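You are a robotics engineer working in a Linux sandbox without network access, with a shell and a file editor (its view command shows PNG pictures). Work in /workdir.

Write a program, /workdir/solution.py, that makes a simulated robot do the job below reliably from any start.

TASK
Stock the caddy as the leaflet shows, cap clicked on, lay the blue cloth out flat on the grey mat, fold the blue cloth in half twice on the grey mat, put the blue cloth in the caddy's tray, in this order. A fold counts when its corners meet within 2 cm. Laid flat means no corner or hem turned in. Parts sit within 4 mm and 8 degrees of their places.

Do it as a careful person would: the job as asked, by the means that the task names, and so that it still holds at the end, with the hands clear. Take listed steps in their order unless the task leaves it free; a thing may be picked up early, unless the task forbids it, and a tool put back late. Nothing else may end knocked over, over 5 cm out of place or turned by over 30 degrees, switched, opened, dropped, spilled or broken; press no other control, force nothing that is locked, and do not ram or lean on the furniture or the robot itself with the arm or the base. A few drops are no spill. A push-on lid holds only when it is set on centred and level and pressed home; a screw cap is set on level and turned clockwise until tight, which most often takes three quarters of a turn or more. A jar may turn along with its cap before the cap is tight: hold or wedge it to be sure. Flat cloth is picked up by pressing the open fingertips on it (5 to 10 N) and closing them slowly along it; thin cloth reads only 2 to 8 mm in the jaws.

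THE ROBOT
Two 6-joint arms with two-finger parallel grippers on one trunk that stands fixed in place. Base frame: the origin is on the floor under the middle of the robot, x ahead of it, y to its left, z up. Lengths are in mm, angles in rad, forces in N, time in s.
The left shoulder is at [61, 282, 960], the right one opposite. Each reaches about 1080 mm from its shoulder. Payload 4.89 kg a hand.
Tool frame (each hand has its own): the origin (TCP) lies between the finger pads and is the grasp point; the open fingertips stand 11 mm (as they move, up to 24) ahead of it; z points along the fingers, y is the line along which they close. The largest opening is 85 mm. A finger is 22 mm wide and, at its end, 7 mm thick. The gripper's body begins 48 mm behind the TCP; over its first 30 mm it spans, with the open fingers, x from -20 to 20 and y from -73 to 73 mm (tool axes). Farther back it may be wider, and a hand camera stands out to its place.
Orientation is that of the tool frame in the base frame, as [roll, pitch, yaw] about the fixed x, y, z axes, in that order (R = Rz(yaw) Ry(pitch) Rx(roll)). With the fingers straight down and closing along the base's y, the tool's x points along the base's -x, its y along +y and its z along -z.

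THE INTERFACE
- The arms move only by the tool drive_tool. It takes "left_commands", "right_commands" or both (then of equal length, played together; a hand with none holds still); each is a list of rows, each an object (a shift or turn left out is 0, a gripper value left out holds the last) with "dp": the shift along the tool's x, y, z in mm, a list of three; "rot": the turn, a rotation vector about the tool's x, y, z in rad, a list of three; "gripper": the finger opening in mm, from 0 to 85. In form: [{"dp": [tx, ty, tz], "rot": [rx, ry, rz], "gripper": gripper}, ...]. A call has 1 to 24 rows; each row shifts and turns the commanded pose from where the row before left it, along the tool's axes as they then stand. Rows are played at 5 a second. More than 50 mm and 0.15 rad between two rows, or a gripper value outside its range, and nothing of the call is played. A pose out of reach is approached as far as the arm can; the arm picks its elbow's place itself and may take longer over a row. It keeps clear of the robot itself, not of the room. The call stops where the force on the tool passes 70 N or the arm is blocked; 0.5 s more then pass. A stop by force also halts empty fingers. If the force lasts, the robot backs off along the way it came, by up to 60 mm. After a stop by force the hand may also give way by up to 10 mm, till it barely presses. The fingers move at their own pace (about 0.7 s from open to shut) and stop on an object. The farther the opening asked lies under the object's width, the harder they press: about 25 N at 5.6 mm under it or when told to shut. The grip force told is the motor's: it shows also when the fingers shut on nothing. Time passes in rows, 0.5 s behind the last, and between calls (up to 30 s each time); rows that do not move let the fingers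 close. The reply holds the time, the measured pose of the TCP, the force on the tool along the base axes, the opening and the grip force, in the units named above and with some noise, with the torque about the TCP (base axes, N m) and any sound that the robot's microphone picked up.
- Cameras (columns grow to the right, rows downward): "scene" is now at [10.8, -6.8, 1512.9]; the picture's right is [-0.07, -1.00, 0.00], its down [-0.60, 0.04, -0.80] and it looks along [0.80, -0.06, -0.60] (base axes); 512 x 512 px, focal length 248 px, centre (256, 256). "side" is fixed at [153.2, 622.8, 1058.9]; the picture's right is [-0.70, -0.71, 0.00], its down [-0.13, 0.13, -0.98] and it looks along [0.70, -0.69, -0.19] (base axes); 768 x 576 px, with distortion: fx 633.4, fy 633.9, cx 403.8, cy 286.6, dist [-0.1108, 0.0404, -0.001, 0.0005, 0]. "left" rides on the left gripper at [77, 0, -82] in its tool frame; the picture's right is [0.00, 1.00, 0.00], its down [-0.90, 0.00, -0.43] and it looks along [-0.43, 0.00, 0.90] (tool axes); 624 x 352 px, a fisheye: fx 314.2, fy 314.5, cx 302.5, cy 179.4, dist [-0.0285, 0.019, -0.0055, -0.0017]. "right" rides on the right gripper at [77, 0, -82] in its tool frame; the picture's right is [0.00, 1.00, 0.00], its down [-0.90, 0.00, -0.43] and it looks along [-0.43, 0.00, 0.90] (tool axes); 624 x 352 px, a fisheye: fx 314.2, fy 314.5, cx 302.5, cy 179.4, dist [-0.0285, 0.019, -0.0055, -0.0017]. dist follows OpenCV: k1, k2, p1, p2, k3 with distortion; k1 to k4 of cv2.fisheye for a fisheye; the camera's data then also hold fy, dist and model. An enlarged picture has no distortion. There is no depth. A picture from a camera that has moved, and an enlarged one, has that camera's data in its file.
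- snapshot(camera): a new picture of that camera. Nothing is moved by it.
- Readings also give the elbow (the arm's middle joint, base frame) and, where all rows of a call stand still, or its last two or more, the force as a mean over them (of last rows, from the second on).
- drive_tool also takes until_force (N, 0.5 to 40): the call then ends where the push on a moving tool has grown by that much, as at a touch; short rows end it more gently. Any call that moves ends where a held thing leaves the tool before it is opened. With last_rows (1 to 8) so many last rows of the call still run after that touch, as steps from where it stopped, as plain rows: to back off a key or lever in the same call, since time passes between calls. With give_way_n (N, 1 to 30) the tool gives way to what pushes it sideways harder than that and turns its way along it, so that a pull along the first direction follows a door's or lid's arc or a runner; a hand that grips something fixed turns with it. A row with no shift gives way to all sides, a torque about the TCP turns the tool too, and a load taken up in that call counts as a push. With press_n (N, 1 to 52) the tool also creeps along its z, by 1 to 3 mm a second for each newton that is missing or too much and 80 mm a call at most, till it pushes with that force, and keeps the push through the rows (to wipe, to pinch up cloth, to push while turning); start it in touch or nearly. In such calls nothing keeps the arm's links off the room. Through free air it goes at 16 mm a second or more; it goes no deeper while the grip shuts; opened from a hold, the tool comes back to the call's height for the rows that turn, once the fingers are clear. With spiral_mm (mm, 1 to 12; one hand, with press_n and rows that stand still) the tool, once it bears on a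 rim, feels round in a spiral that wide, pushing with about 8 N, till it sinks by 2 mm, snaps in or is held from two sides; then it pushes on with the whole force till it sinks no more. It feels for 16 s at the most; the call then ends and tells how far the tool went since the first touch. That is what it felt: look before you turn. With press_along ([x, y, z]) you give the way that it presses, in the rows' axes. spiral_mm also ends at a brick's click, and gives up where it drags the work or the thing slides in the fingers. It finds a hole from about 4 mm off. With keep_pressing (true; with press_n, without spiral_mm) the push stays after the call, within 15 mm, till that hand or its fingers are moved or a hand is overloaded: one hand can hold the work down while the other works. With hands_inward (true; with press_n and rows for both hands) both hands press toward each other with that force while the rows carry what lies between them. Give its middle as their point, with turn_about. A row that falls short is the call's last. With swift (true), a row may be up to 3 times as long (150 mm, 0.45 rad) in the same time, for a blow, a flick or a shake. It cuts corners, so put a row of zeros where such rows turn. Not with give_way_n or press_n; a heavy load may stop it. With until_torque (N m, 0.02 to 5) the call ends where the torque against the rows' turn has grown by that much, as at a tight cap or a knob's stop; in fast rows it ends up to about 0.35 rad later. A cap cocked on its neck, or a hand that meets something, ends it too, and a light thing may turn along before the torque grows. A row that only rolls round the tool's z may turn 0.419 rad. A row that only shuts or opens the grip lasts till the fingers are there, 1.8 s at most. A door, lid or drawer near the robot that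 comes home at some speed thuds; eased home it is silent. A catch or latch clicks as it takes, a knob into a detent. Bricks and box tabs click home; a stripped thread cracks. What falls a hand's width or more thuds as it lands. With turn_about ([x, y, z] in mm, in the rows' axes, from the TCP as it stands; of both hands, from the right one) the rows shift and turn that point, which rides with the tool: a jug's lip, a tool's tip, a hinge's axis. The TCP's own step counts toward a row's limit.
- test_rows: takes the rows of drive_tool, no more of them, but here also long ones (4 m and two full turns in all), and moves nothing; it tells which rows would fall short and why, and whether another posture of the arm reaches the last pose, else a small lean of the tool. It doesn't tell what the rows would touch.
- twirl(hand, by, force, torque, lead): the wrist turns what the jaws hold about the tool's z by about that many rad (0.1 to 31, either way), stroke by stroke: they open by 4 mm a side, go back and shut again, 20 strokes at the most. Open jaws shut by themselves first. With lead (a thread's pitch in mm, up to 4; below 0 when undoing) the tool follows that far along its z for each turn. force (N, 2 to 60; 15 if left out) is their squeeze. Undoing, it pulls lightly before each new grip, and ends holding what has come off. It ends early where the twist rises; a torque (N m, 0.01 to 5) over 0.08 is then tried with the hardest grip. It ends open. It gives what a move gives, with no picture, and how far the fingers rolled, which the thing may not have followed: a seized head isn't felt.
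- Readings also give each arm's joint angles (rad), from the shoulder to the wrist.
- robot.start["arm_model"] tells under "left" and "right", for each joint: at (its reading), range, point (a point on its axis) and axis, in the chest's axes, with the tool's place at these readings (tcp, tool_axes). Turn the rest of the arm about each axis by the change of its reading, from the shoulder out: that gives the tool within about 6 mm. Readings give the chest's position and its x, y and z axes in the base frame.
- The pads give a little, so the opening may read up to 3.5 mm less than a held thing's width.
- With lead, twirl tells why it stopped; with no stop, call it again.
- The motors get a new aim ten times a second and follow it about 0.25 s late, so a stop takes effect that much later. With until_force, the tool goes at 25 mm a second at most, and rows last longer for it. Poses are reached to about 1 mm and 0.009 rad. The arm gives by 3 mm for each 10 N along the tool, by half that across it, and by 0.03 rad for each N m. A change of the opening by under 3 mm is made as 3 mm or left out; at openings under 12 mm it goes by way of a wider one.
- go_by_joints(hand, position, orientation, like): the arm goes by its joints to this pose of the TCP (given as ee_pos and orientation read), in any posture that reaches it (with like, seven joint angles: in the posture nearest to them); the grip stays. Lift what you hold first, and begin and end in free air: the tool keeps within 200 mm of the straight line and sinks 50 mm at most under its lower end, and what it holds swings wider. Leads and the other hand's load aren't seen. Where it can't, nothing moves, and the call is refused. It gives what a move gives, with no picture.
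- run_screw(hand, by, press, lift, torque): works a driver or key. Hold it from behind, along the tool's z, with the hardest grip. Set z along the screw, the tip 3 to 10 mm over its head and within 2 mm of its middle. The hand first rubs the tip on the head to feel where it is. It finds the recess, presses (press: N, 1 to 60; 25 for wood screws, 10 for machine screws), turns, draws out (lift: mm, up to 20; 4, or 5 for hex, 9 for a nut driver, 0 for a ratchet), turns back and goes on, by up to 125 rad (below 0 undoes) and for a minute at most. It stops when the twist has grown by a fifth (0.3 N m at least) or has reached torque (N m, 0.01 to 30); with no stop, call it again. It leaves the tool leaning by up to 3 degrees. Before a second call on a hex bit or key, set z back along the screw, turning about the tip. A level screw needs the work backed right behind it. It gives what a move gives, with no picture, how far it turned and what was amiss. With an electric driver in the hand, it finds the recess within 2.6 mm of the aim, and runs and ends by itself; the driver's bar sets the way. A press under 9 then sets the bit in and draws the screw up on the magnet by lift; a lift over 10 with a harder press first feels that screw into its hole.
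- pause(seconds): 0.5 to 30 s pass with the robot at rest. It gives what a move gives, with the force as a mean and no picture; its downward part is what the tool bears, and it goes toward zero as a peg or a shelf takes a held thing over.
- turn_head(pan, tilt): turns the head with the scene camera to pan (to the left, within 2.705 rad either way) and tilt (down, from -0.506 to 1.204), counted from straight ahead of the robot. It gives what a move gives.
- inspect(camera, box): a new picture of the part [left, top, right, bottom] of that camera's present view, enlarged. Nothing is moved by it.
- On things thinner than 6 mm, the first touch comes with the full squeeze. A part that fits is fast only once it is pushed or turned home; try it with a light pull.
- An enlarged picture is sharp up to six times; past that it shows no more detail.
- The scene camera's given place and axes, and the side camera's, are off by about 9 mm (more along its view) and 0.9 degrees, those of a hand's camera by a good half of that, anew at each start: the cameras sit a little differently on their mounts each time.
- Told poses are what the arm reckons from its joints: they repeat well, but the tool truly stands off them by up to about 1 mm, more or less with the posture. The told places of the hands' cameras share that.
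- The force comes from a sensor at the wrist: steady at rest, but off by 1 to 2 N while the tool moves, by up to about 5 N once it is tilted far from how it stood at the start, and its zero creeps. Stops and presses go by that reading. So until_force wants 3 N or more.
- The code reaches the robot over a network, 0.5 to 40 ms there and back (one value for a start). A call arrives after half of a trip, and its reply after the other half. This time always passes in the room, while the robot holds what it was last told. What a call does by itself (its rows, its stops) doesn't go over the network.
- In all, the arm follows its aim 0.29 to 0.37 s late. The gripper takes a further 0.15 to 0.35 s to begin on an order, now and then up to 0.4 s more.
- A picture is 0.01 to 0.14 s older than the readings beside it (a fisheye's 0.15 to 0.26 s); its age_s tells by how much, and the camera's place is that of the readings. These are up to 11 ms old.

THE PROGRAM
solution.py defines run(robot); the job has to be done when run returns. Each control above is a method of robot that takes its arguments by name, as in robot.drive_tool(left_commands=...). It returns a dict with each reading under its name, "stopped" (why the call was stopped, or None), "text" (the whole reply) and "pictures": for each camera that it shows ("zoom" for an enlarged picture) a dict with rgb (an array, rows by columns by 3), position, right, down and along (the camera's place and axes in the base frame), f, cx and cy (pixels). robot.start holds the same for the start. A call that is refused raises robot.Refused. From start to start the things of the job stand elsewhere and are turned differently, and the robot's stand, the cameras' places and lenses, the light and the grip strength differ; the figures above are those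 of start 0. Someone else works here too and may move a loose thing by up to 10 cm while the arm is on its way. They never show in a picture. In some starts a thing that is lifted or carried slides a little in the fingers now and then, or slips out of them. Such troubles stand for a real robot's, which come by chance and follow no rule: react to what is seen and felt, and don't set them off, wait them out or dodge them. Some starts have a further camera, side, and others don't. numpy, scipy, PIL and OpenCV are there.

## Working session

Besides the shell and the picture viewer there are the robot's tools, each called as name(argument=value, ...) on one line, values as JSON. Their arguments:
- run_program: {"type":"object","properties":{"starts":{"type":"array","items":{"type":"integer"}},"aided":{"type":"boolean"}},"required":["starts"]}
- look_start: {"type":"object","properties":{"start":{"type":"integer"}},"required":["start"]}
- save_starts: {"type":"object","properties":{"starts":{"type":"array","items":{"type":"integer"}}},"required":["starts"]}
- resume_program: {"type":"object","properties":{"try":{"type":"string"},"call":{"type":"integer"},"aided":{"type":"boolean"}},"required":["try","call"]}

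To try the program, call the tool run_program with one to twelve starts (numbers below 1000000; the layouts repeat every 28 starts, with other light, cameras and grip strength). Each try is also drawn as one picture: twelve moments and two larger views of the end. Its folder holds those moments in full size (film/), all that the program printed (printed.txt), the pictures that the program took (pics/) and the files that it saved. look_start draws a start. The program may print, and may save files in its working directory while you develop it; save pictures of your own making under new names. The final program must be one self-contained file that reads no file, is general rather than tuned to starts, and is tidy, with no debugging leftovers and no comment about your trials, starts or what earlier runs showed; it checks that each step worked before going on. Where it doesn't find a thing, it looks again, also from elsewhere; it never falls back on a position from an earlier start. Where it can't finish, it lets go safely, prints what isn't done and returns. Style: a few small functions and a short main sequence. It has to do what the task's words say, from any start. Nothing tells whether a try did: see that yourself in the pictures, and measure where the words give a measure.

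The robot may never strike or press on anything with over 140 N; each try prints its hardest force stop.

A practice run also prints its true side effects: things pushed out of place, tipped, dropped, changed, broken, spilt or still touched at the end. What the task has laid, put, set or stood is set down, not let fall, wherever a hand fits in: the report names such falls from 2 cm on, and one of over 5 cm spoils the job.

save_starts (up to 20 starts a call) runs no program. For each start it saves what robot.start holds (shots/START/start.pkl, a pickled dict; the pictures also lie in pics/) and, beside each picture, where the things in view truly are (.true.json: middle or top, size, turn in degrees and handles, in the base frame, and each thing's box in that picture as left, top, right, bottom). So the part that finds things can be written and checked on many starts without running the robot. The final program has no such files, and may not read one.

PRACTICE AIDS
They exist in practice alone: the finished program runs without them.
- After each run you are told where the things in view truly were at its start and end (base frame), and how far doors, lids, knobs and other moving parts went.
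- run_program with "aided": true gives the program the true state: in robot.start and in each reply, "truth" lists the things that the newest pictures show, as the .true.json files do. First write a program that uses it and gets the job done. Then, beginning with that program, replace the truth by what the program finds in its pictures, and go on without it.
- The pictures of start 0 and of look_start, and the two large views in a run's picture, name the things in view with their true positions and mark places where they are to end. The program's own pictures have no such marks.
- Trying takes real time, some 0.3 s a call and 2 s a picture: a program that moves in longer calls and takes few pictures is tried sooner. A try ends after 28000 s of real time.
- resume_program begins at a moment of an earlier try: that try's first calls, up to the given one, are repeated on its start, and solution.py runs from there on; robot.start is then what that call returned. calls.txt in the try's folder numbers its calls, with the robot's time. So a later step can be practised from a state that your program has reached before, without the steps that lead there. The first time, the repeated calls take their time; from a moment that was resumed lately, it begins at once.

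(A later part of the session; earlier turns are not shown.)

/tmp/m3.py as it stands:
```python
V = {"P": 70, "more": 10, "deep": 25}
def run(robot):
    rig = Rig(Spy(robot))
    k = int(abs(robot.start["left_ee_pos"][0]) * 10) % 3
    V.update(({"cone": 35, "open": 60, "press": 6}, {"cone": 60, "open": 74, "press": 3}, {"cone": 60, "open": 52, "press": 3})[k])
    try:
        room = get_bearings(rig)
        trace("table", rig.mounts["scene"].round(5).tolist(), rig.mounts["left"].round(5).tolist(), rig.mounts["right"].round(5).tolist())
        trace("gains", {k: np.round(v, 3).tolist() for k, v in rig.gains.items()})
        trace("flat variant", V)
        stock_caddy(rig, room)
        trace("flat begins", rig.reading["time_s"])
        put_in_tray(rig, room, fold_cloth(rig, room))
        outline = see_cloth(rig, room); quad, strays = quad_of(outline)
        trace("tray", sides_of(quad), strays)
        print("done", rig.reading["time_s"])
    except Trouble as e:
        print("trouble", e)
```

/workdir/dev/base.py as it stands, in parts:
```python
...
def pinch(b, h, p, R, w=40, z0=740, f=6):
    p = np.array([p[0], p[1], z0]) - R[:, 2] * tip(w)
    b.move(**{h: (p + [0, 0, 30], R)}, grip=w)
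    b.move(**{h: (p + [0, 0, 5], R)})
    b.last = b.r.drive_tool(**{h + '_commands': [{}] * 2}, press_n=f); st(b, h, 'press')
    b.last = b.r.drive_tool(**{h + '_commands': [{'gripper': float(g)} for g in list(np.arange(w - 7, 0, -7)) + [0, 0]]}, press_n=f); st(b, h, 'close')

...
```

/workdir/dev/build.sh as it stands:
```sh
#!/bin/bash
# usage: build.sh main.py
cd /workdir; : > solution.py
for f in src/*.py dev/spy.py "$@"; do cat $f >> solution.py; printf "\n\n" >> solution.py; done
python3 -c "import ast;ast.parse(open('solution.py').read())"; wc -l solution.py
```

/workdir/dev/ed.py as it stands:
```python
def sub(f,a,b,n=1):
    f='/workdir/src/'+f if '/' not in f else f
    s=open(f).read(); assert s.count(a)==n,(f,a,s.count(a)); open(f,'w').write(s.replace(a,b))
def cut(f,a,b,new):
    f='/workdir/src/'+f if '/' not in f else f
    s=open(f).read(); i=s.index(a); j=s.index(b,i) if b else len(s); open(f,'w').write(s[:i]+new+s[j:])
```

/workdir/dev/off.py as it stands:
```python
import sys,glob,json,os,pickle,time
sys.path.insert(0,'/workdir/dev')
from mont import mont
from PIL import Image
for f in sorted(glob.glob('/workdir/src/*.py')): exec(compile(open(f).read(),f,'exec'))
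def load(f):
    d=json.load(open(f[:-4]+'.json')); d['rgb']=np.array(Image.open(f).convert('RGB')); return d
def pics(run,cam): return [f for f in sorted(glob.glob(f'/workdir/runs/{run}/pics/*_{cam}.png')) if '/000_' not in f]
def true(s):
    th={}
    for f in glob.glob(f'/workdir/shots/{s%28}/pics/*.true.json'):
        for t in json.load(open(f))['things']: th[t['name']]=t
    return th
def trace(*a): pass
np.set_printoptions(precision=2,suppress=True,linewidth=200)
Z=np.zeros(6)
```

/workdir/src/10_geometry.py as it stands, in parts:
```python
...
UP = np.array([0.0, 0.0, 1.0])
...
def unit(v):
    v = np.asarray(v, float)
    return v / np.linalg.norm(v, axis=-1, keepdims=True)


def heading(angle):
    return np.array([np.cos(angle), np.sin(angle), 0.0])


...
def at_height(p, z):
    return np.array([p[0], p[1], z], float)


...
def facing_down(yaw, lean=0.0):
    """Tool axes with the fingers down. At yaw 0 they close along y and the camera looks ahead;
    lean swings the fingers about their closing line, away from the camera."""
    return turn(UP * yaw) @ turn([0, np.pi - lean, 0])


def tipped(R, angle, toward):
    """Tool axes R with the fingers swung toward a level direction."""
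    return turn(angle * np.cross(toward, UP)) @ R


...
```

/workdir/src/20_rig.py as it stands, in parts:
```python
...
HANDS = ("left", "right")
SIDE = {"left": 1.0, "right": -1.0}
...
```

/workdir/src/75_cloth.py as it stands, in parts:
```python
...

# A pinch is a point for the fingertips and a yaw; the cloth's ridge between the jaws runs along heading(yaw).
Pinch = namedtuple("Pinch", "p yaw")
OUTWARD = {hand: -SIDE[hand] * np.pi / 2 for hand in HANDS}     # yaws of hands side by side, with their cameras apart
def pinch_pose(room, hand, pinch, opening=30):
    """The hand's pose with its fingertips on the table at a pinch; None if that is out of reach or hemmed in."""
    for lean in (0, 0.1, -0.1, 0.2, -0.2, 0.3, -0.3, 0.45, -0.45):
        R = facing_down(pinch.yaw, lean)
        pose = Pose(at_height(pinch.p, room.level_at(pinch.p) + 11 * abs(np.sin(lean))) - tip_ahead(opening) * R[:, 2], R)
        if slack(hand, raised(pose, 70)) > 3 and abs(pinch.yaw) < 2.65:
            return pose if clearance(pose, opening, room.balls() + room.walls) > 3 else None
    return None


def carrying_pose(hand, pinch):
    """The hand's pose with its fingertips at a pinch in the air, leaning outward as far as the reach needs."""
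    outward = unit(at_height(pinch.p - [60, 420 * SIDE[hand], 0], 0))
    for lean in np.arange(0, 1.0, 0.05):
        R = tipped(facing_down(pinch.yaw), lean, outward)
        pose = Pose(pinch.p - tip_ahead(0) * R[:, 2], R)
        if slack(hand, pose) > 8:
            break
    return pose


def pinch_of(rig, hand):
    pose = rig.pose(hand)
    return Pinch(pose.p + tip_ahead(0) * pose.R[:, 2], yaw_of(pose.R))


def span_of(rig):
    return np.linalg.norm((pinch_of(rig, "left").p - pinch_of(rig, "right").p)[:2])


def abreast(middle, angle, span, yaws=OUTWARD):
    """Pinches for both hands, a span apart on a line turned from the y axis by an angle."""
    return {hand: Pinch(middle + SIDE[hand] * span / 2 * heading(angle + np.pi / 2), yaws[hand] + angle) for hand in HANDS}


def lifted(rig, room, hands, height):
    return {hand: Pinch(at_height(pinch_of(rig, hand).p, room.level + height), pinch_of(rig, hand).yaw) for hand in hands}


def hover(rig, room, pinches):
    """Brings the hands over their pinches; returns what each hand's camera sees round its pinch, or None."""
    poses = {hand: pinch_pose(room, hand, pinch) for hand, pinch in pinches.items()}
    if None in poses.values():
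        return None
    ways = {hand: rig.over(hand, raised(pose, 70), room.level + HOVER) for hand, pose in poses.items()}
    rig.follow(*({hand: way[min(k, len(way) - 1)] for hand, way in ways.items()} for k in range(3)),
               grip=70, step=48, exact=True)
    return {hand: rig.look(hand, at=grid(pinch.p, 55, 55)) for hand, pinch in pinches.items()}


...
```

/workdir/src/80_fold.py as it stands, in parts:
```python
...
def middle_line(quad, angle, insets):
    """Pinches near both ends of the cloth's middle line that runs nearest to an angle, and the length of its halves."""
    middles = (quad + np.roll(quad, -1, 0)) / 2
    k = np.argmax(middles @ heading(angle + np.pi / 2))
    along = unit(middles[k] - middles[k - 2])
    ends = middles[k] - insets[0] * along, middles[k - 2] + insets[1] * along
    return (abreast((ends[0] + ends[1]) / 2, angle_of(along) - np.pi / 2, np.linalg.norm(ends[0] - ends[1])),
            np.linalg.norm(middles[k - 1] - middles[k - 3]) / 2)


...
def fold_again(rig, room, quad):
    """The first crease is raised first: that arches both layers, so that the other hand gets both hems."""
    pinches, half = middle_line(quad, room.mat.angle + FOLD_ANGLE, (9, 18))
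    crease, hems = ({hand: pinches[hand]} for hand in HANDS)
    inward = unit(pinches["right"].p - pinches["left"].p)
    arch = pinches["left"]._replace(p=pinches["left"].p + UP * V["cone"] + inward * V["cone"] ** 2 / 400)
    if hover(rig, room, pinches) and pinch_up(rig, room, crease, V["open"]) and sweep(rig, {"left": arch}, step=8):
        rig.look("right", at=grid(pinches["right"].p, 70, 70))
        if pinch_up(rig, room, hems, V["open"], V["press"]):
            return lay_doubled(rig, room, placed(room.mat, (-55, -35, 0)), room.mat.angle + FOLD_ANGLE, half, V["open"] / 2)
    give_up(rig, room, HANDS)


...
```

View /tmp/a.png

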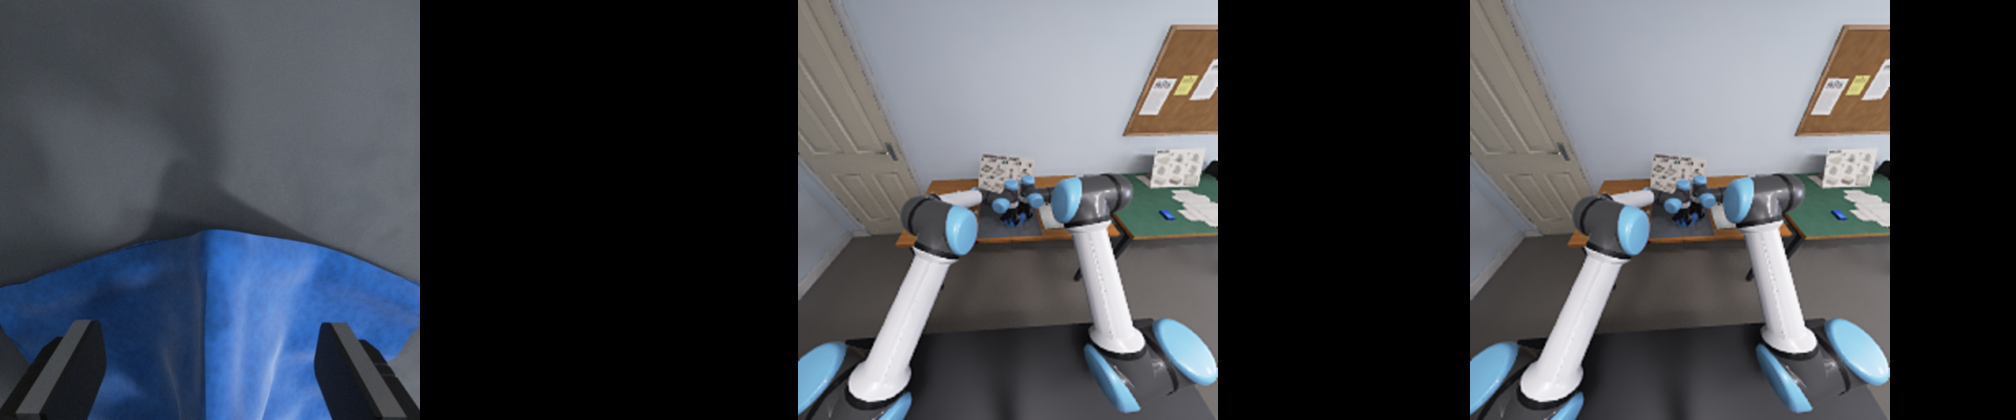

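```bash
cd /workdir; cat > /tmp/p.py <<'E'
exec(open('/workdir/dev/ed.py').read())
f='75_cloth.py'
sub(f,'''# A pinch is a point for the fingertips and a yaw; the cloth's ridge between the jaws runs along heading(yaw).
Pinch = namedtuple("Pinch", "p yaw")''','''# A pinch is a point for the fingertips, a yaw and a lean; the cloth's ridge between the jaws runs along heading(yaw).
Pinch = namedtuple("Pinch", "p yaw lean", defaults=[0.0])''')
sub(f,'''    for lean in (0, 0.1, -0.1, 0.2, -0.2, 0.3, -0.3, 0.45, -0.45):''','''    for lean in pinch.lean + np.array([0, 0.1, -0.1, 0.2, -0.2, 0.3, -0.3, 0.45, -0.45]):''')
sub(f,'tipped(facing_down(pinch.yaw), lean, outward)','tipped(facing_down(pinch.yaw, pinch.lean), lean, outward)')
cut(f,'def abreast','def hover','''def abreast(middle, angle, span, yaws=OUTWARD):
    """Pinches for both hands, a span apart on a line turned from the y axis by an angle; close hands lean apart."""
    return {hand: Pinch(middle + SIDE[hand] * span / 2 * heading(angle + np.pi / 2), yaws[hand] + angle, 0.17 * (span < 170))
            for hand in HANDS}


def lifted(rig, room, hands, height):
    lean = 0.17 * (len(hands) == 2 and span_of(rig) < 170)
    return {hand: Pinch(at_height(pinch_of(rig, hand).p, room.level + height), pinch_of(rig, hand).yaw, lean) for hand in hands}


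''')
f='80_fold.py'
sub(f,'(9, 18))','(14, 20))')
sub(f,'''    along = unit(middles[k] - middles[k - 2])
    ends = middles[k] - insets[0] * along, middles[k - 2] + insets[1] * along
''','''    along = unit(np.cross(UP, middles[k - 1] - middles[k - 3]))
    reach = along @ (middles[k] - middles[k - 2]) / 2
    ends = quad.mean(0) + (reach - insets[0]) * along, quad.mean(0) - (reach - insets[1]) * along
''')
E
python3 /tmp/p.py; cat > /tmp/t.py <<'E'
exec(open('/workdir/dev/off.py').read())
q=np.array([[654,-170,0],[942,-175,0],[938,119,0],[650,125,0.]])
for r in range(4): print(middle_line(np.roll(q,r,0),0,(16,16)))
E
python3 /tmp/t.py; sed -i 's/{"cone": 35, "open": 60, "press": 6}, {"cone": 60, "open": 74, "press": 3}, {"cone": 60, "open": 52, "press": 3}/{"cone": 40, "open": 60, "press": 6}, {"cone": 60, "open": 66, "press": 3}, {"cone": 60, "open": 46, "press": 3}/' /tmp/m3.py; bash dev/build.sh /tmp/m3.py
```

```text
({'left': Pinch(p=array([798.5 , 105.91,   0.  ]), yaw=-1.5898912279145536, lean=np.float64(0.0)), 'right': Pinch(p=array([ 793.5 , -156.41,    0.  ]), yaw=1.5517014256752395, lean=np.float64(0.0))}, np.float64(144.02625628683126))
({'left': Pinch(p=array([798.5 , 105.91,   0.  ]), yaw=-1.5898912279145536, lean=np.float64(0.0)), 'right': Pinch(p=array([ 793.5 , -156.41,    0.  ]), yaw=1.5517014256752395, lean=np.float64(0.0))}, np.float64(144.02625628683126))
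({'left': Pinch(p=array([798.5 , 105.91,   0.  ]), yaw=-1.5898912279145536, lean=np.float64(0.0)), 'right': Pinch(p=array([ 793.5 , -156.41,    0.  ]), yaw=1.5517014256752395, lean=np.float64(0.0))}, np.float64(144.02625628683126))
({'left': Pinch(p=array([798.5 , 105.91,   0.  ]), yaw=-1.5898912279145536, lean=np.float64(0.0)), 'right': Pinch(p=array([ 793.5 , -156.41,    0.  ]), yaw=1.5517014256752395, lean=np.float64(0.0))}, np.float64(144.02625628683126))
1601 solution.py
```

run_program(starts=[0,1,2,3,4,5,6,7,9,12,16,22], aided=true)

```text
start 0: the program ran to its end; ended at 1140 s after 505 calls; force stops 0; side effects: none; picture: runs/028_start0/film.png
truly, at the start (base frame, mm): screen cleaner middle [870.0, 331.0, 786.0], turned -112.0 degrees; dust blower middle [939.0, 270.0, 796.0], turned -98.0 degrees; lens brush middle [836.0, 212.0, 787.0], turned -99.0 degrees; swab tube middle [947.0, 328.0, 781.0], turned -90.0 degrees; sprayer cap middle [975.0, 194.0, 753.0], turned -81.0 degrees; blue cloth middle [756.0, 256.0, 757.0], its own corners [[801.0, 354.0, 741.0], [755.0, 279.0, 741.0], [644.0, 172.0, 741.0], [820.0, 243.0, 741.0]], 21% lying open; grey mat top [825.0, -50.0, 740.0], turned -90.0 degrees; caddy's tray top [775.0, -372.0, 744.0], turned -90.0 degrees; screen care caddy middle [800.0, -372.0, 753.0], turned -90.0 degrees
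truly, at the end (base frame, mm): screen cleaner middle [911.0, -291.0, 790.0], turned -112.0 degrees; dust blower middle [909.0, -354.0, 800.0], turned -98.0 degrees; lens brush middle [910.0, -409.0, 791.0], turned -99.0 degrees; swab tube middle [909.0, -459.0, 785.0], turned -90.0 degrees; sprayer cap middle [911.0, -291.0, 829.0], turned -79.0 degrees; blue cloth middle [750.0, -85.0, 750.0], its own corners [[833.0, -55.0, 747.0], [842.0, -45.0, 744.0], [850.0, -137.0, 744.0], [831.0, -52.0, 741.0]], 27% lying open; grey mat top [825.0, -50.0, 740.0], turned -90.0 degrees; caddy's tray top [775.0, -372.0, 744.0], turned -90.0 degrees; screen care caddy middle [800.0, -372.0, 753.0], turned -90.0 degrees
trouble the cloth is not folded

start 1: the program ran to its end; ended at 1435 s after 627 calls; force stops 0; side effects: none; picture: runs/028_start1/film.png
truly, at the start (base frame, mm): screen cleaner middle [1001.0, 185.0, 786.0], turned -68.0 degrees; dust blower middle [864.0, 264.0, 796.0], turned -91.0 degrees; lens brush middle [948.0, 209.0, 787.0], turned -77.0 degrees; swab tube middle [855.0, 364.0, 781.0], turned -53.0 degrees; sprayer cap middle [856.0, 199.0, 753.0], turned -101.0 degrees; blue cloth middle [756.0, 256.0, 757.0], its own corners [[801.0, 354.0, 741.0], [755.0, 279.0, 741.0], [644.0, 172.0, 741.0], [820.0, 243.0, 741.0]], 21% lying open; grey mat top [825.0, -50.0, 740.0], turned -90.0 degrees; caddy's tray top [775.0, -372.0, 744.0], turned -90.0 degrees; screen care caddy middle [800.0, -372.0, 753.0], turned -90.0 degrees
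truly, at the end (base frame, mm): screen cleaner middle [906.0, -289.0, 790.0], turned -73.0 degrees; dust blower middle [907.0, -353.0, 800.0], turned -105.0 degrees; lens brush middle [906.0, -408.0, 791.0], turned -77.0 degrees; swab tube middle [906.0, -458.0, 785.0], turned -55.0 degrees; sprayer cap middle [906.0, -289.0, 829.0], turned -105.0 degrees; blue cloth middle [802.0, -40.0, 743.0], its own corners [[645.0, 93.0, 741.0], [920.0, 120.0, 741.0], [923.0, -172.0, 741.0], [681.0, -195.0, 748.0]], 89% lying open; grey mat top [825.0, -50.0, 740.0], turned -90.0 degrees; caddy's tray top [773.0, -372.0, 744.0], turned -90.0 degrees; leaflet middle [1112.0, -77.0, 873.0], turned -79.0 degrees; screen care caddy middle [798.0, -372.0, 753.0], turned -90.0 degrees
trouble the cloth doesn't lie flat

start 2: the program ran to its end; ended at 1196 s after 561 calls; force stops 0; side effects: none; picture: runs/028_start2/film.png
truly, at the start (base frame, mm): screen cleaner middle [837.0, 355.0, 786.0], turned -72.0 degrees; dust blower middle [867.0, 267.0, 796.0], turned -64.0 degrees; lens brush middle [825.0, 197.0, 787.0], turned -100.0 degrees; swab tube middle [951.0, 243.0, 781.0], turned -56.0 degrees; sprayer cap middle [921.0, 175.0, 753.0], turned -79.0 degrees; blue cloth middle [756.0, 256.0, 757.0], its own corners [[801.0, 354.0, 741.0], [755.0, 279.0, 741.0], [644.0, 172.0, 741.0], [820.0, 243.0, 741.0]], 21% lying open; grey mat top [825.0, -50.0, 740.0], turned -90.0 degrees; caddy's tray top [775.0, -372.0, 744.0], turned -90.0 degrees; screen care caddy middle [800.0, -372.0, 753.0], turned -90.0 degrees
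truly, at the end (base frame, mm): screen cleaner middle [906.0, -289.0, 790.0], turned -64.0 degrees; dust blower middle [908.0, -353.0, 800.0], turned -64.0 degrees; lens brush middle [907.0, -408.0, 791.0], turned -100.0 degrees; swab tube middle [907.0, -457.0, 785.0], turned -56.0 degrees; sprayer cap middle [906.0, -289.0, 829.0], turned -77.0 degrees; blue cloth middle [776.0, -5.0, 742.0], its own corners [[638.0, 148.0, 741.0], [923.0, 128.0, 749.0], [915.0, -158.0, 741.0], [626.0, -141.0, 741.0]], 96% lying open; grey mat top [825.0, -50.0, 740.0], turned -90.0 degrees; caddy's tray top [774.0, -372.0, 744.0], turned -90.0 degrees; screen care caddy middle [799.0, -372.0, 753.0], turned -90.0 degrees
trouble the cloth doesn't lie flat

start 3: the program ran to its end; ended at 1289 s after 588 calls; force stops 0; side effects: none; picture: runs/028_start3/film.png
truly, at the start (base frame, mm): screen cleaner middle [1017.0, 274.0, 786.0], turned -91.0 degrees; dust blower middle [879.0, 230.0, 796.0], turned -98.0 degrees; lens brush middle [944.0, 190.0, 787.0], turned -130.0 degrees; swab tube middle [958.0, 297.0, 781.0], turned -54.0 degrees; sprayer cap middle [826.0, 161.0, 753.0], turned -88.0 degrees; blue cloth middle [756.0, 256.0, 757.0], its own corners [[801.0, 354.0, 741.0], [755.0, 279.0, 741.0], [644.0, 172.0, 741.0], [820.0, 243.0, 741.0]], 21% lying open; grey mat top [825.0, -50.0, 740.0], turned -90.0 degrees; caddy's tray top [775.0, -372.0, 744.0], turned -90.0 degrees; screen care caddy middle [800.0, -372.0, 753.0], turned -90.0 degrees
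truly, at the end (base frame, mm): screen cleaner middle [910.0, -290.0, 790.0], turned -99.0 degrees; dust blower middle [910.0, -353.0, 800.0], turned -97.0 degrees; lens brush middle [909.0, -409.0, 791.0], turned -129.0 degrees; swab tube middle [908.0, -459.0, 785.0], turned -53.0 degrees; sprayer cap middle [910.0, -290.0, 829.0], turned -88.0 degrees; blue cloth middle [768.0, -362.0, 750.0], its own corners [[845.0, -298.0, 745.0], [822.0, -281.0, 745.0], [839.0, -284.0, 751.0], [830.0, -305.0, 757.0]], 27% lying open; grey mat top [825.0, -50.0, 740.0], turned -90.0 degrees; caddy's tray top [775.0, -372.0, 744.0], turned -90.0 degrees; screen care caddy middle [800.0, -372.0, 753.0], turned -90.0 degrees
done 1288.5

start 4: the program ran to its end; ended at 1264 s after 554 calls; force stops 0; side effects: none; picture: runs/028_start4/film.png
truly, at the start (base frame, mm): screen cleaner middle [833.0, 322.0, 786.0], turned -112.0 degrees; dust blower middle [911.0, 234.0, 796.0], turned -111.0 degrees; lens brush middle [918.0, 172.0, 787.0], turned -79.0 degrees; swab tube middle [946.0, 350.0, 781.0], turned -123.0 degrees; sprayer cap middle [835.0, 187.0, 753.0], turned -81.0 degrees; blue cloth middle [756.0, 257.0, 757.0], its own corners [[800.0, 354.0, 741.0], [754.0, 279.0, 741.0], [644.0, 172.0, 741.0], [820.0, 243.0, 741.0]], 21% lying open; grey mat top [825.0, -50.0, 740.0], turned -90.0 degrees; caddy's tray top [775.0, -372.0, 744.0], turned -90.0 degrees
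truly, at the end (base frame, mm): screen cleaner middle [906.0, -289.0, 790.0], turned -113.0 degrees; dust blower middle [907.0, -352.0, 800.0], turned -111.0 degrees; lens brush middle [907.0, -408.0, 791.0], turned -79.0 degrees; swab tube middle [907.0, -457.0, 785.0], turned -124.0 degrees; sprayer cap middle [906.0, -289.0, 829.0], turned -80.0 degrees; blue cloth middle [803.0, -39.0, 743.0], its own corners [[917.0, -171.0, 741.0], [681.0, -197.0, 741.0], [643.0, 90.0, 743.0], [928.0, 119.0, 741.0]], 89% lying open; grey mat top [825.0, -50.0, 740.0], turned -90.0 degrees; caddy's tray top [773.0, -372.0, 744.0], turned -90.0 degrees; screen care caddy middle [798.0, -372.0, 753.0], turned -90.0 degrees; leaflet middle [1181.0, -189.0, 873.0], turned -85.0 degrees
trouble the cloth doesn't lie flat

start 5: the program ran to its end; ended at 232 s after 139 calls; force stops 0; side effects: none; picture: runs/028_start5/film.png
truly, at the start (base frame, mm): screen cleaner middle [871.0, 349.0, 786.0], turned -117.0 degrees; dust blower middle [857.0, 277.0, 796.0], turned -107.0 degrees; lens brush middle [900.0, 216.0, 787.0], turned -90.0 degrees; swab tube middle [1006.0, 361.0, 781.0], turned -85.0 degrees; sprayer cap middle [865.0, 166.0, 753.0], turned -99.0 degrees; blue cloth middle [756.0, 256.0, 757.0], its own corners [[801.0, 354.0, 741.0], [755.0, 279.0, 741.0], [644.0, 172.0, 741.0], [820.0, 243.0, 741.0]], 21% lying open; grey mat top [825.0, -50.0, 740.0], turned -90.0 degrees; caddy's tray top [775.0, -372.0, 744.0], turned -90.0 degrees; screen care caddy middle [800.0, -372.0, 753.0], turned -90.0 degrees
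truly, at the end (base frame, mm): screen cleaner middle [908.0, -291.0, 790.0], turned -120.0 degrees; dust blower middle [857.0, 277.0, 796.0], turned -107.0 degrees; lens brush middle [900.0, 216.0, 787.0], turned -90.0 degrees; swab tube middle [1006.0, 361.0, 781.0], turned -85.0 degrees; sprayer cap middle [859.0, 101.0, 752.0], turned -162.0 degrees; blue cloth middle [756.0, 256.0, 757.0], its own corners [[801.0, 354.0, 741.0], [755.0, 279.0, 741.0], [644.0, 172.0, 741.0], [820.0, 243.0, 741.0]], 21% lying open; grey mat top [825.0, -50.0, 740.0], turned -90.0 degrees; caddy's tray top [775.0, -372.0, 744.0], turned -90.0 degrees; screen care caddy middle [800.0, -372.0, 753.0], turned -90.0 degrees
trouble the caddy is not found

start 6: the program ran to its end; ended at 1638 s after 696 calls; force stops 0; side effects: none; picture: runs/028_start6/film.png
truly, at the start (base frame, mm): screen cleaner middle [945.0, 303.0, 786.0], turned -123.0 degrees; dust blower middle [941.0, 228.0, 796.0], turned -82.0 degrees; lens brush middle [830.0, 167.0, 787.0], turned -58.0 degrees; swab tube middle [824.0, 351.0, 781.0], turned -59.0 degrees; sprayer cap middle [848.0, 224.0, 753.0], turned -79.0 degrees; blue cloth middle [756.0, 256.0, 757.0], its own corners [[801.0, 354.0, 741.0], [755.0, 279.0, 741.0], [644.0, 172.0, 741.0], [820.0, 243.0, 741.0]], 21% lying open; grey mat top [825.0, -50.0, 740.0], turned -90.0 degrees; caddy's tray top [775.0, -372.0, 744.0], turned -90.0 degrees; screen care caddy middle [800.0, -372.0, 753.0], turned -90.0 degrees
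truly, at the end (base frame, mm): screen cleaner middle [908.0, -289.0, 790.0], turned -123.0 degrees; dust blower middle [908.0, -352.0, 800.0], turned -80.0 degrees; lens brush middle [909.0, -409.0, 791.0], turned -58.0 degrees; swab tube middle [909.0, -459.0, 785.0], turned -59.0 degrees; sprayer cap middle [908.0, -289.0, 829.0], turned -78.0 degrees; blue cloth middle [697.0, 55.0, 747.0], its own corners [[679.0, -145.0, 741.0], [811.0, 45.0, 741.0], [650.0, 259.0, 747.0], [745.0, 43.0, 747.0]], 36% lying open; grey mat top [825.0, -50.0, 740.0], turned -90.0 degrees; caddy's tray top [775.0, -372.0, 744.0], turned -90.0 degrees; screen care caddy middle [800.0, -372.0, 753.0], turned -90.0 degrees
trouble the cloth doesn't lie flat

start 7: the program ran to its end; ended at 1137 s after 535 calls; force stops 0; side effects: cc cloth on the floor; picture: runs/028_start7/film.png
truly, at the start (base frame, mm): screen cleaner middle [868.0, 356.0, 786.0], turned -71.0 degrees; dust blower middle [886.0, 280.0, 796.0], turned -78.0 degrees; lens brush middle [824.0, 203.0, 787.0], turned -101.0 degrees; swab tube middle [1014.0, 339.0, 781.0], turned -62.0 degrees; sprayer cap middle [878.0, 191.0, 753.0], turned -72.0 degrees; blue cloth middle [756.0, 256.0, 757.0], its own corners [[801.0, 354.0, 741.0], [755.0, 279.0, 741.0], [644.0, 172.0, 741.0], [820.0, 243.0, 741.0]], 21% lying open; grey mat top [825.0, -50.0, 740.0], turned -90.0 degrees; caddy's tray top [775.0, -372.0, 744.0], turned -90.0 degrees; screen care caddy middle [800.0, -372.0, 753.0], turned -90.0 degrees
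truly, at the end (base frame, mm): screen cleaner middle [911.0, -290.0, 790.0], turned -72.0 degrees; dust blower middle [908.0, -353.0, 800.0], turned -77.0 degrees; lens brush middle [909.0, -409.0, 791.0], turned -101.0 degrees; swab tube middle [910.0, -459.0, 785.0], turned -62.0 degrees; sprayer cap middle [911.0, -290.0, 829.0], turned -71.0 degrees; blue cloth middle [587.0, 494.0, 9.0], its own corners [[586.0, 423.0, 24.0], [606.0, 351.0, 15.0], [705.0, 466.0, 34.0], [523.0, 657.0, 1.0]], 51% lying open; grey mat top [825.0, -50.0, 740.0], turned -90.0 degrees; caddy's tray top [775.0, -372.0, 744.0], turned -90.0 degrees; screen care caddy middle [800.0, -372.0, 753.0], turned -90.0 degrees
trouble the cloth is not found

start 9: the program ran to its end; ended at 2058 s after 900 calls; force stops 0; side effects: none; picture: runs/028_start9/film.png
truly, at the start (base frame, mm): screen cleaner middle [833.0, 190.0, 786.0], turned -98.0 degrees; dust blower middle [927.0, 246.0, 796.0], turned -68.0 degrees; lens brush middle [978.0, 187.0, 787.0], turned -103.0 degrees; swab tube middle [858.0, 281.0, 781.0], turned -81.0 degrees; sprayer cap middle [899.0, 161.0, 753.0], turned -85.0 degrees; blue cloth middle [756.0, 256.0, 757.0], its own corners [[801.0, 354.0, 741.0], [755.0, 279.0, 741.0], [644.0, 172.0, 741.0], [820.0, 243.0, 741.0]], 21% lying open; grey mat top [825.0, -50.0, 740.0], turned -90.0 degrees; caddy's tray top [775.0, -372.0, 744.0], turned -90.0 degrees
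truly, at the end (base frame, mm): screen cleaner middle [907.0, -289.0, 790.0], turned -98.0 degrees; dust blower middle [909.0, -353.0, 800.0], turned -68.0 degrees; lens brush middle [907.0, -408.0, 791.0], turned -102.0 degrees; swab tube middle [908.0, -459.0, 785.0], turned -80.0 degrees; sprayer cap middle [907.0, -289.0, 829.0], turned -84.0 degrees; blue cloth middle [791.0, -20.0, 743.0], its own corners [[927.0, 129.0, 743.0], [653.0, 121.0, 746.0], [645.0, -162.0, 745.0], [934.0, -157.0, 752.0]], 94% lying open; grey mat top [825.0, -50.0, 740.0], turned -90.0 degrees; caddy's tray top [774.0, -372.0, 744.0], turned -90.0 degrees; leaflet middle [1164.0, -94.0, 873.0], turned -105.0 degrees; screen care caddy middle [799.0, -372.0, 753.0], turned -90.0 degrees
trouble the cloth doesn't lie flat

start 12: the program ran to its end; ended at 1130 s after 514 calls; force stops 0; side effects: none; picture: runs/028_start12/film.png
truly, at the start (base frame, mm): screen cleaner middle [1013.0, 310.0, 786.0], turned -97.0 degrees; dust blower middle [940.0, 214.0, 796.0], turned -97.0 degrees; lens brush middle [869.0, 226.0, 787.0], turned -82.0 degrees; swab tube middle [901.0, 284.0, 781.0], turned -70.0 degrees; sprayer cap middle [840.0, 173.0, 753.0], turned -73.0 degrees; blue cloth middle [756.0, 256.0, 757.0], its own corners [[801.0, 354.0, 741.0], [755.0, 279.0, 741.0], [644.0, 172.0, 741.0], [820.0, 243.0, 741.0]], 21% lying open; grey mat top [825.0, -50.0, 740.0], turned -90.0 degrees; caddy's tray top [775.0, -372.0, 744.0], turned -90.0 degrees
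truly, at the end (base frame, mm): screen cleaner middle [907.0, -290.0, 790.0], turned -97.0 degrees; dust blower middle [909.0, -353.0, 800.0], turned -98.0 degrees; lens brush middle [908.0, -410.0, 791.0], turned -82.0 degrees; swab tube middle [909.0, -458.0, 785.0], turned -70.0 degrees; sprayer cap middle [907.0, -290.0, 829.0], turned -73.0 degrees; blue cloth middle [757.0, -106.0, 749.0], its own corners [[850.0, -168.0, 749.0], [843.0, -135.0, 741.0], [842.0, -106.0, 744.0], [850.0, -110.0, 749.0]], 27% lying open; grey mat top [825.0, -50.0, 740.0], turned -90.0 degrees; caddy's tray top [775.0, -372.0, 744.0], turned -90.0 degrees; screen care caddy middle [800.0, -372.0, 753.0], turned -90.0 degrees
trouble the cloth is not folded

start 16: the program ran to its end; ended at 388 s after 209 calls; force stops 0; side effects: none; picture: runs/028_start16/film.png
truly, at the start (base frame, mm): screen cleaner middle [837.0, 293.0, 786.0], turned -98.0 degrees; dust blower middle [898.0, 281.0, 796.0], turned -104.0 degrees; lens brush middle [944.0, 192.0, 787.0], turned -86.0 degrees; swab tube middle [871.0, 369.0, 781.0], turned -53.0 degrees; sprayer cap middle [862.0, 179.0, 753.0], turned -121.0 degrees; blue cloth middle [756.0, 256.0, 757.0], its own corners [[801.0, 354.0, 741.0], [755.0, 279.0, 741.0], [644.0, 172.0, 741.0], [820.0, 243.0, 741.0]], 21% lying open; grey mat top [825.0, -50.0, 740.0], turned -90.0 degrees; caddy's tray top [775.0, -372.0, 744.0], turned -90.0 degrees; screen care caddy middle [800.0, -372.0, 753.0], turned -90.0 degrees
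truly, at the end (base frame, mm): screen cleaner middle [914.0, -288.0, 790.0], turned -97.0 degrees; dust blower middle [898.0, 281.0, 796.0], turned -104.0 degrees; lens brush middle [944.0, 192.0, 787.0], turned -86.0 degrees; swab tube middle [871.0, 369.0, 781.0], turned -53.0 degrees; sprayer cap middle [914.0, -288.0, 829.0], turned -120.0 degrees; blue cloth middle [756.0, 256.0, 757.0], its own corners [[801.0, 354.0, 741.0], [755.0, 279.0, 741.0], [644.0, 172.0, 741.0], [820.0, 243.0, 741.0]], 21% lying open; grey mat top [825.0, -50.0, 740.0], turned -90.0 degrees; caddy's tray top [778.0, -370.0, 744.0], turned -90.0 degrees; screen care caddy middle [803.0, -370.0, 753.0], turned -90.0 degrees
trouble the sprayer cap is not in its place

start 22: the program ran to its end; ended at 1675 s after 732 calls; force stops 0; side effects: none; picture: runs/028_start22/film.png
truly, at the start (base frame, mm): screen cleaner middle [1030.0, 191.0, 786.0], turned -51.0 degrees; dust blower middle [931.0, 260.0, 796.0], turned -96.0 degrees; lens brush middle [831.0, 207.0, 787.0], turned -124.0 degrees; swab tube middle [914.0, 354.0, 781.0], turned -109.0 degrees; sprayer cap middle [952.0, 182.0, 753.0], turned -122.0 degrees; blue cloth middle [756.0, 256.0, 757.0], its own corners [[801.0, 354.0, 741.0], [755.0, 279.0, 741.0], [644.0, 172.0, 741.0], [820.0, 243.0, 741.0]], 21% lying open; grey mat top [825.0, -50.0, 740.0], turned -90.0 degrees; caddy's tray top [775.0, -372.0, 744.0], turned -90.0 degrees; screen care caddy middle [800.0, -372.0, 753.0], turned -90.0 degrees
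truly, at the end (base frame, mm): screen cleaner middle [906.0, -290.0, 790.0], turned -57.0 degrees; dust blower middle [907.0, -353.0, 800.0], turned -97.0 degrees; lens brush middle [906.0, -409.0, 791.0], turned -124.0 degrees; swab tube middle [907.0, -459.0, 785.0], turned -101.0 degrees; sprayer cap middle [906.0, -290.0, 829.0], turned -122.0 degrees; blue cloth middle [695.0, 57.0, 749.0], its own corners [[642.0, 250.0, 753.0], [706.0, 31.0, 744.0], [692.0, -132.0, 741.0], [758.0, 26.0, 755.0]], 29% lying open; grey mat top [825.0, -50.0, 740.0], turned -90.0 degrees; caddy's tray top [774.0, -372.0, 744.0], turned -90.0 degrees; screen care caddy middle [799.0, -372.0, 753.0], turned -90.0 degrees
trouble the cloth doesn't lie flat
```

```bash
cd /workdir; ls; ls src dev; wc -l src/*; cat /tmp/m3.py
```

```text
dev
pics
runs
shots
solution.py
src
start0
view
dev:
base.py
brief.sh
build.sh
cl.py
ed.py
mont.py
mounts010.pkl
off.py
replay.py
res.py
spy.py

src:
00_head.py
10_geometry.py
20_rig.py
30_calib.py
40_parts.py
45_caddy.py
50_room.py
60_stock.py
70_seecloth.py
75_cloth.py
78_flat.py
80_fold.py
   10 src/00_head.py
  106 src/10_geometry.py
  147 src/20_rig.py
   96 src/30_calib.py
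  169 src/40_parts.py
   60 src/45_caddy.py
  174 src/50_room.py
  294 src/60_stock.py
   94 src/70_seecloth.py
  129 src/75_cloth.py
  136 src/78_flat.py
  103 src/80_fold.py
 1518 total
V = {"P": 70, "more": 10, "deep": 25}
def run(robot):
    rig = Rig(Spy(robot))
    k = int(abs(robot.start["left_ee_pos"][0]) * 10) % 3
    V.update(({"cone": 40, "open": 60, "press": 6}, {"cone": 60, "open": 66, "press": 3}, {"cone": 60, "open": 46, "press": 3})[k])
    try:
        room = get_bearings(rig)
        trace("table", rig.mounts["scene"].round(5).tolist(), rig.mounts["left"].round(5).tolist(), rig.mounts["right"].round(5).tolist())
        trace("gains", {k: np.round(v, 3).tolist() for k, v in rig.gains.items()})
        trace("flat variant", V)
        stock_caddy(rig, room)
        trace("flat begins", rig.reading["time_s"])
        put_in_tray(rig, room, fold_cloth(rig, room))
        outline = see_cloth(rig, room); quad, strays = quad_of(outline)
        trace("tray", sides_of(quad), strays)
        print("done", rig.reading["time_s"])
    except Trouble as e:
        print("trouble", e)
```

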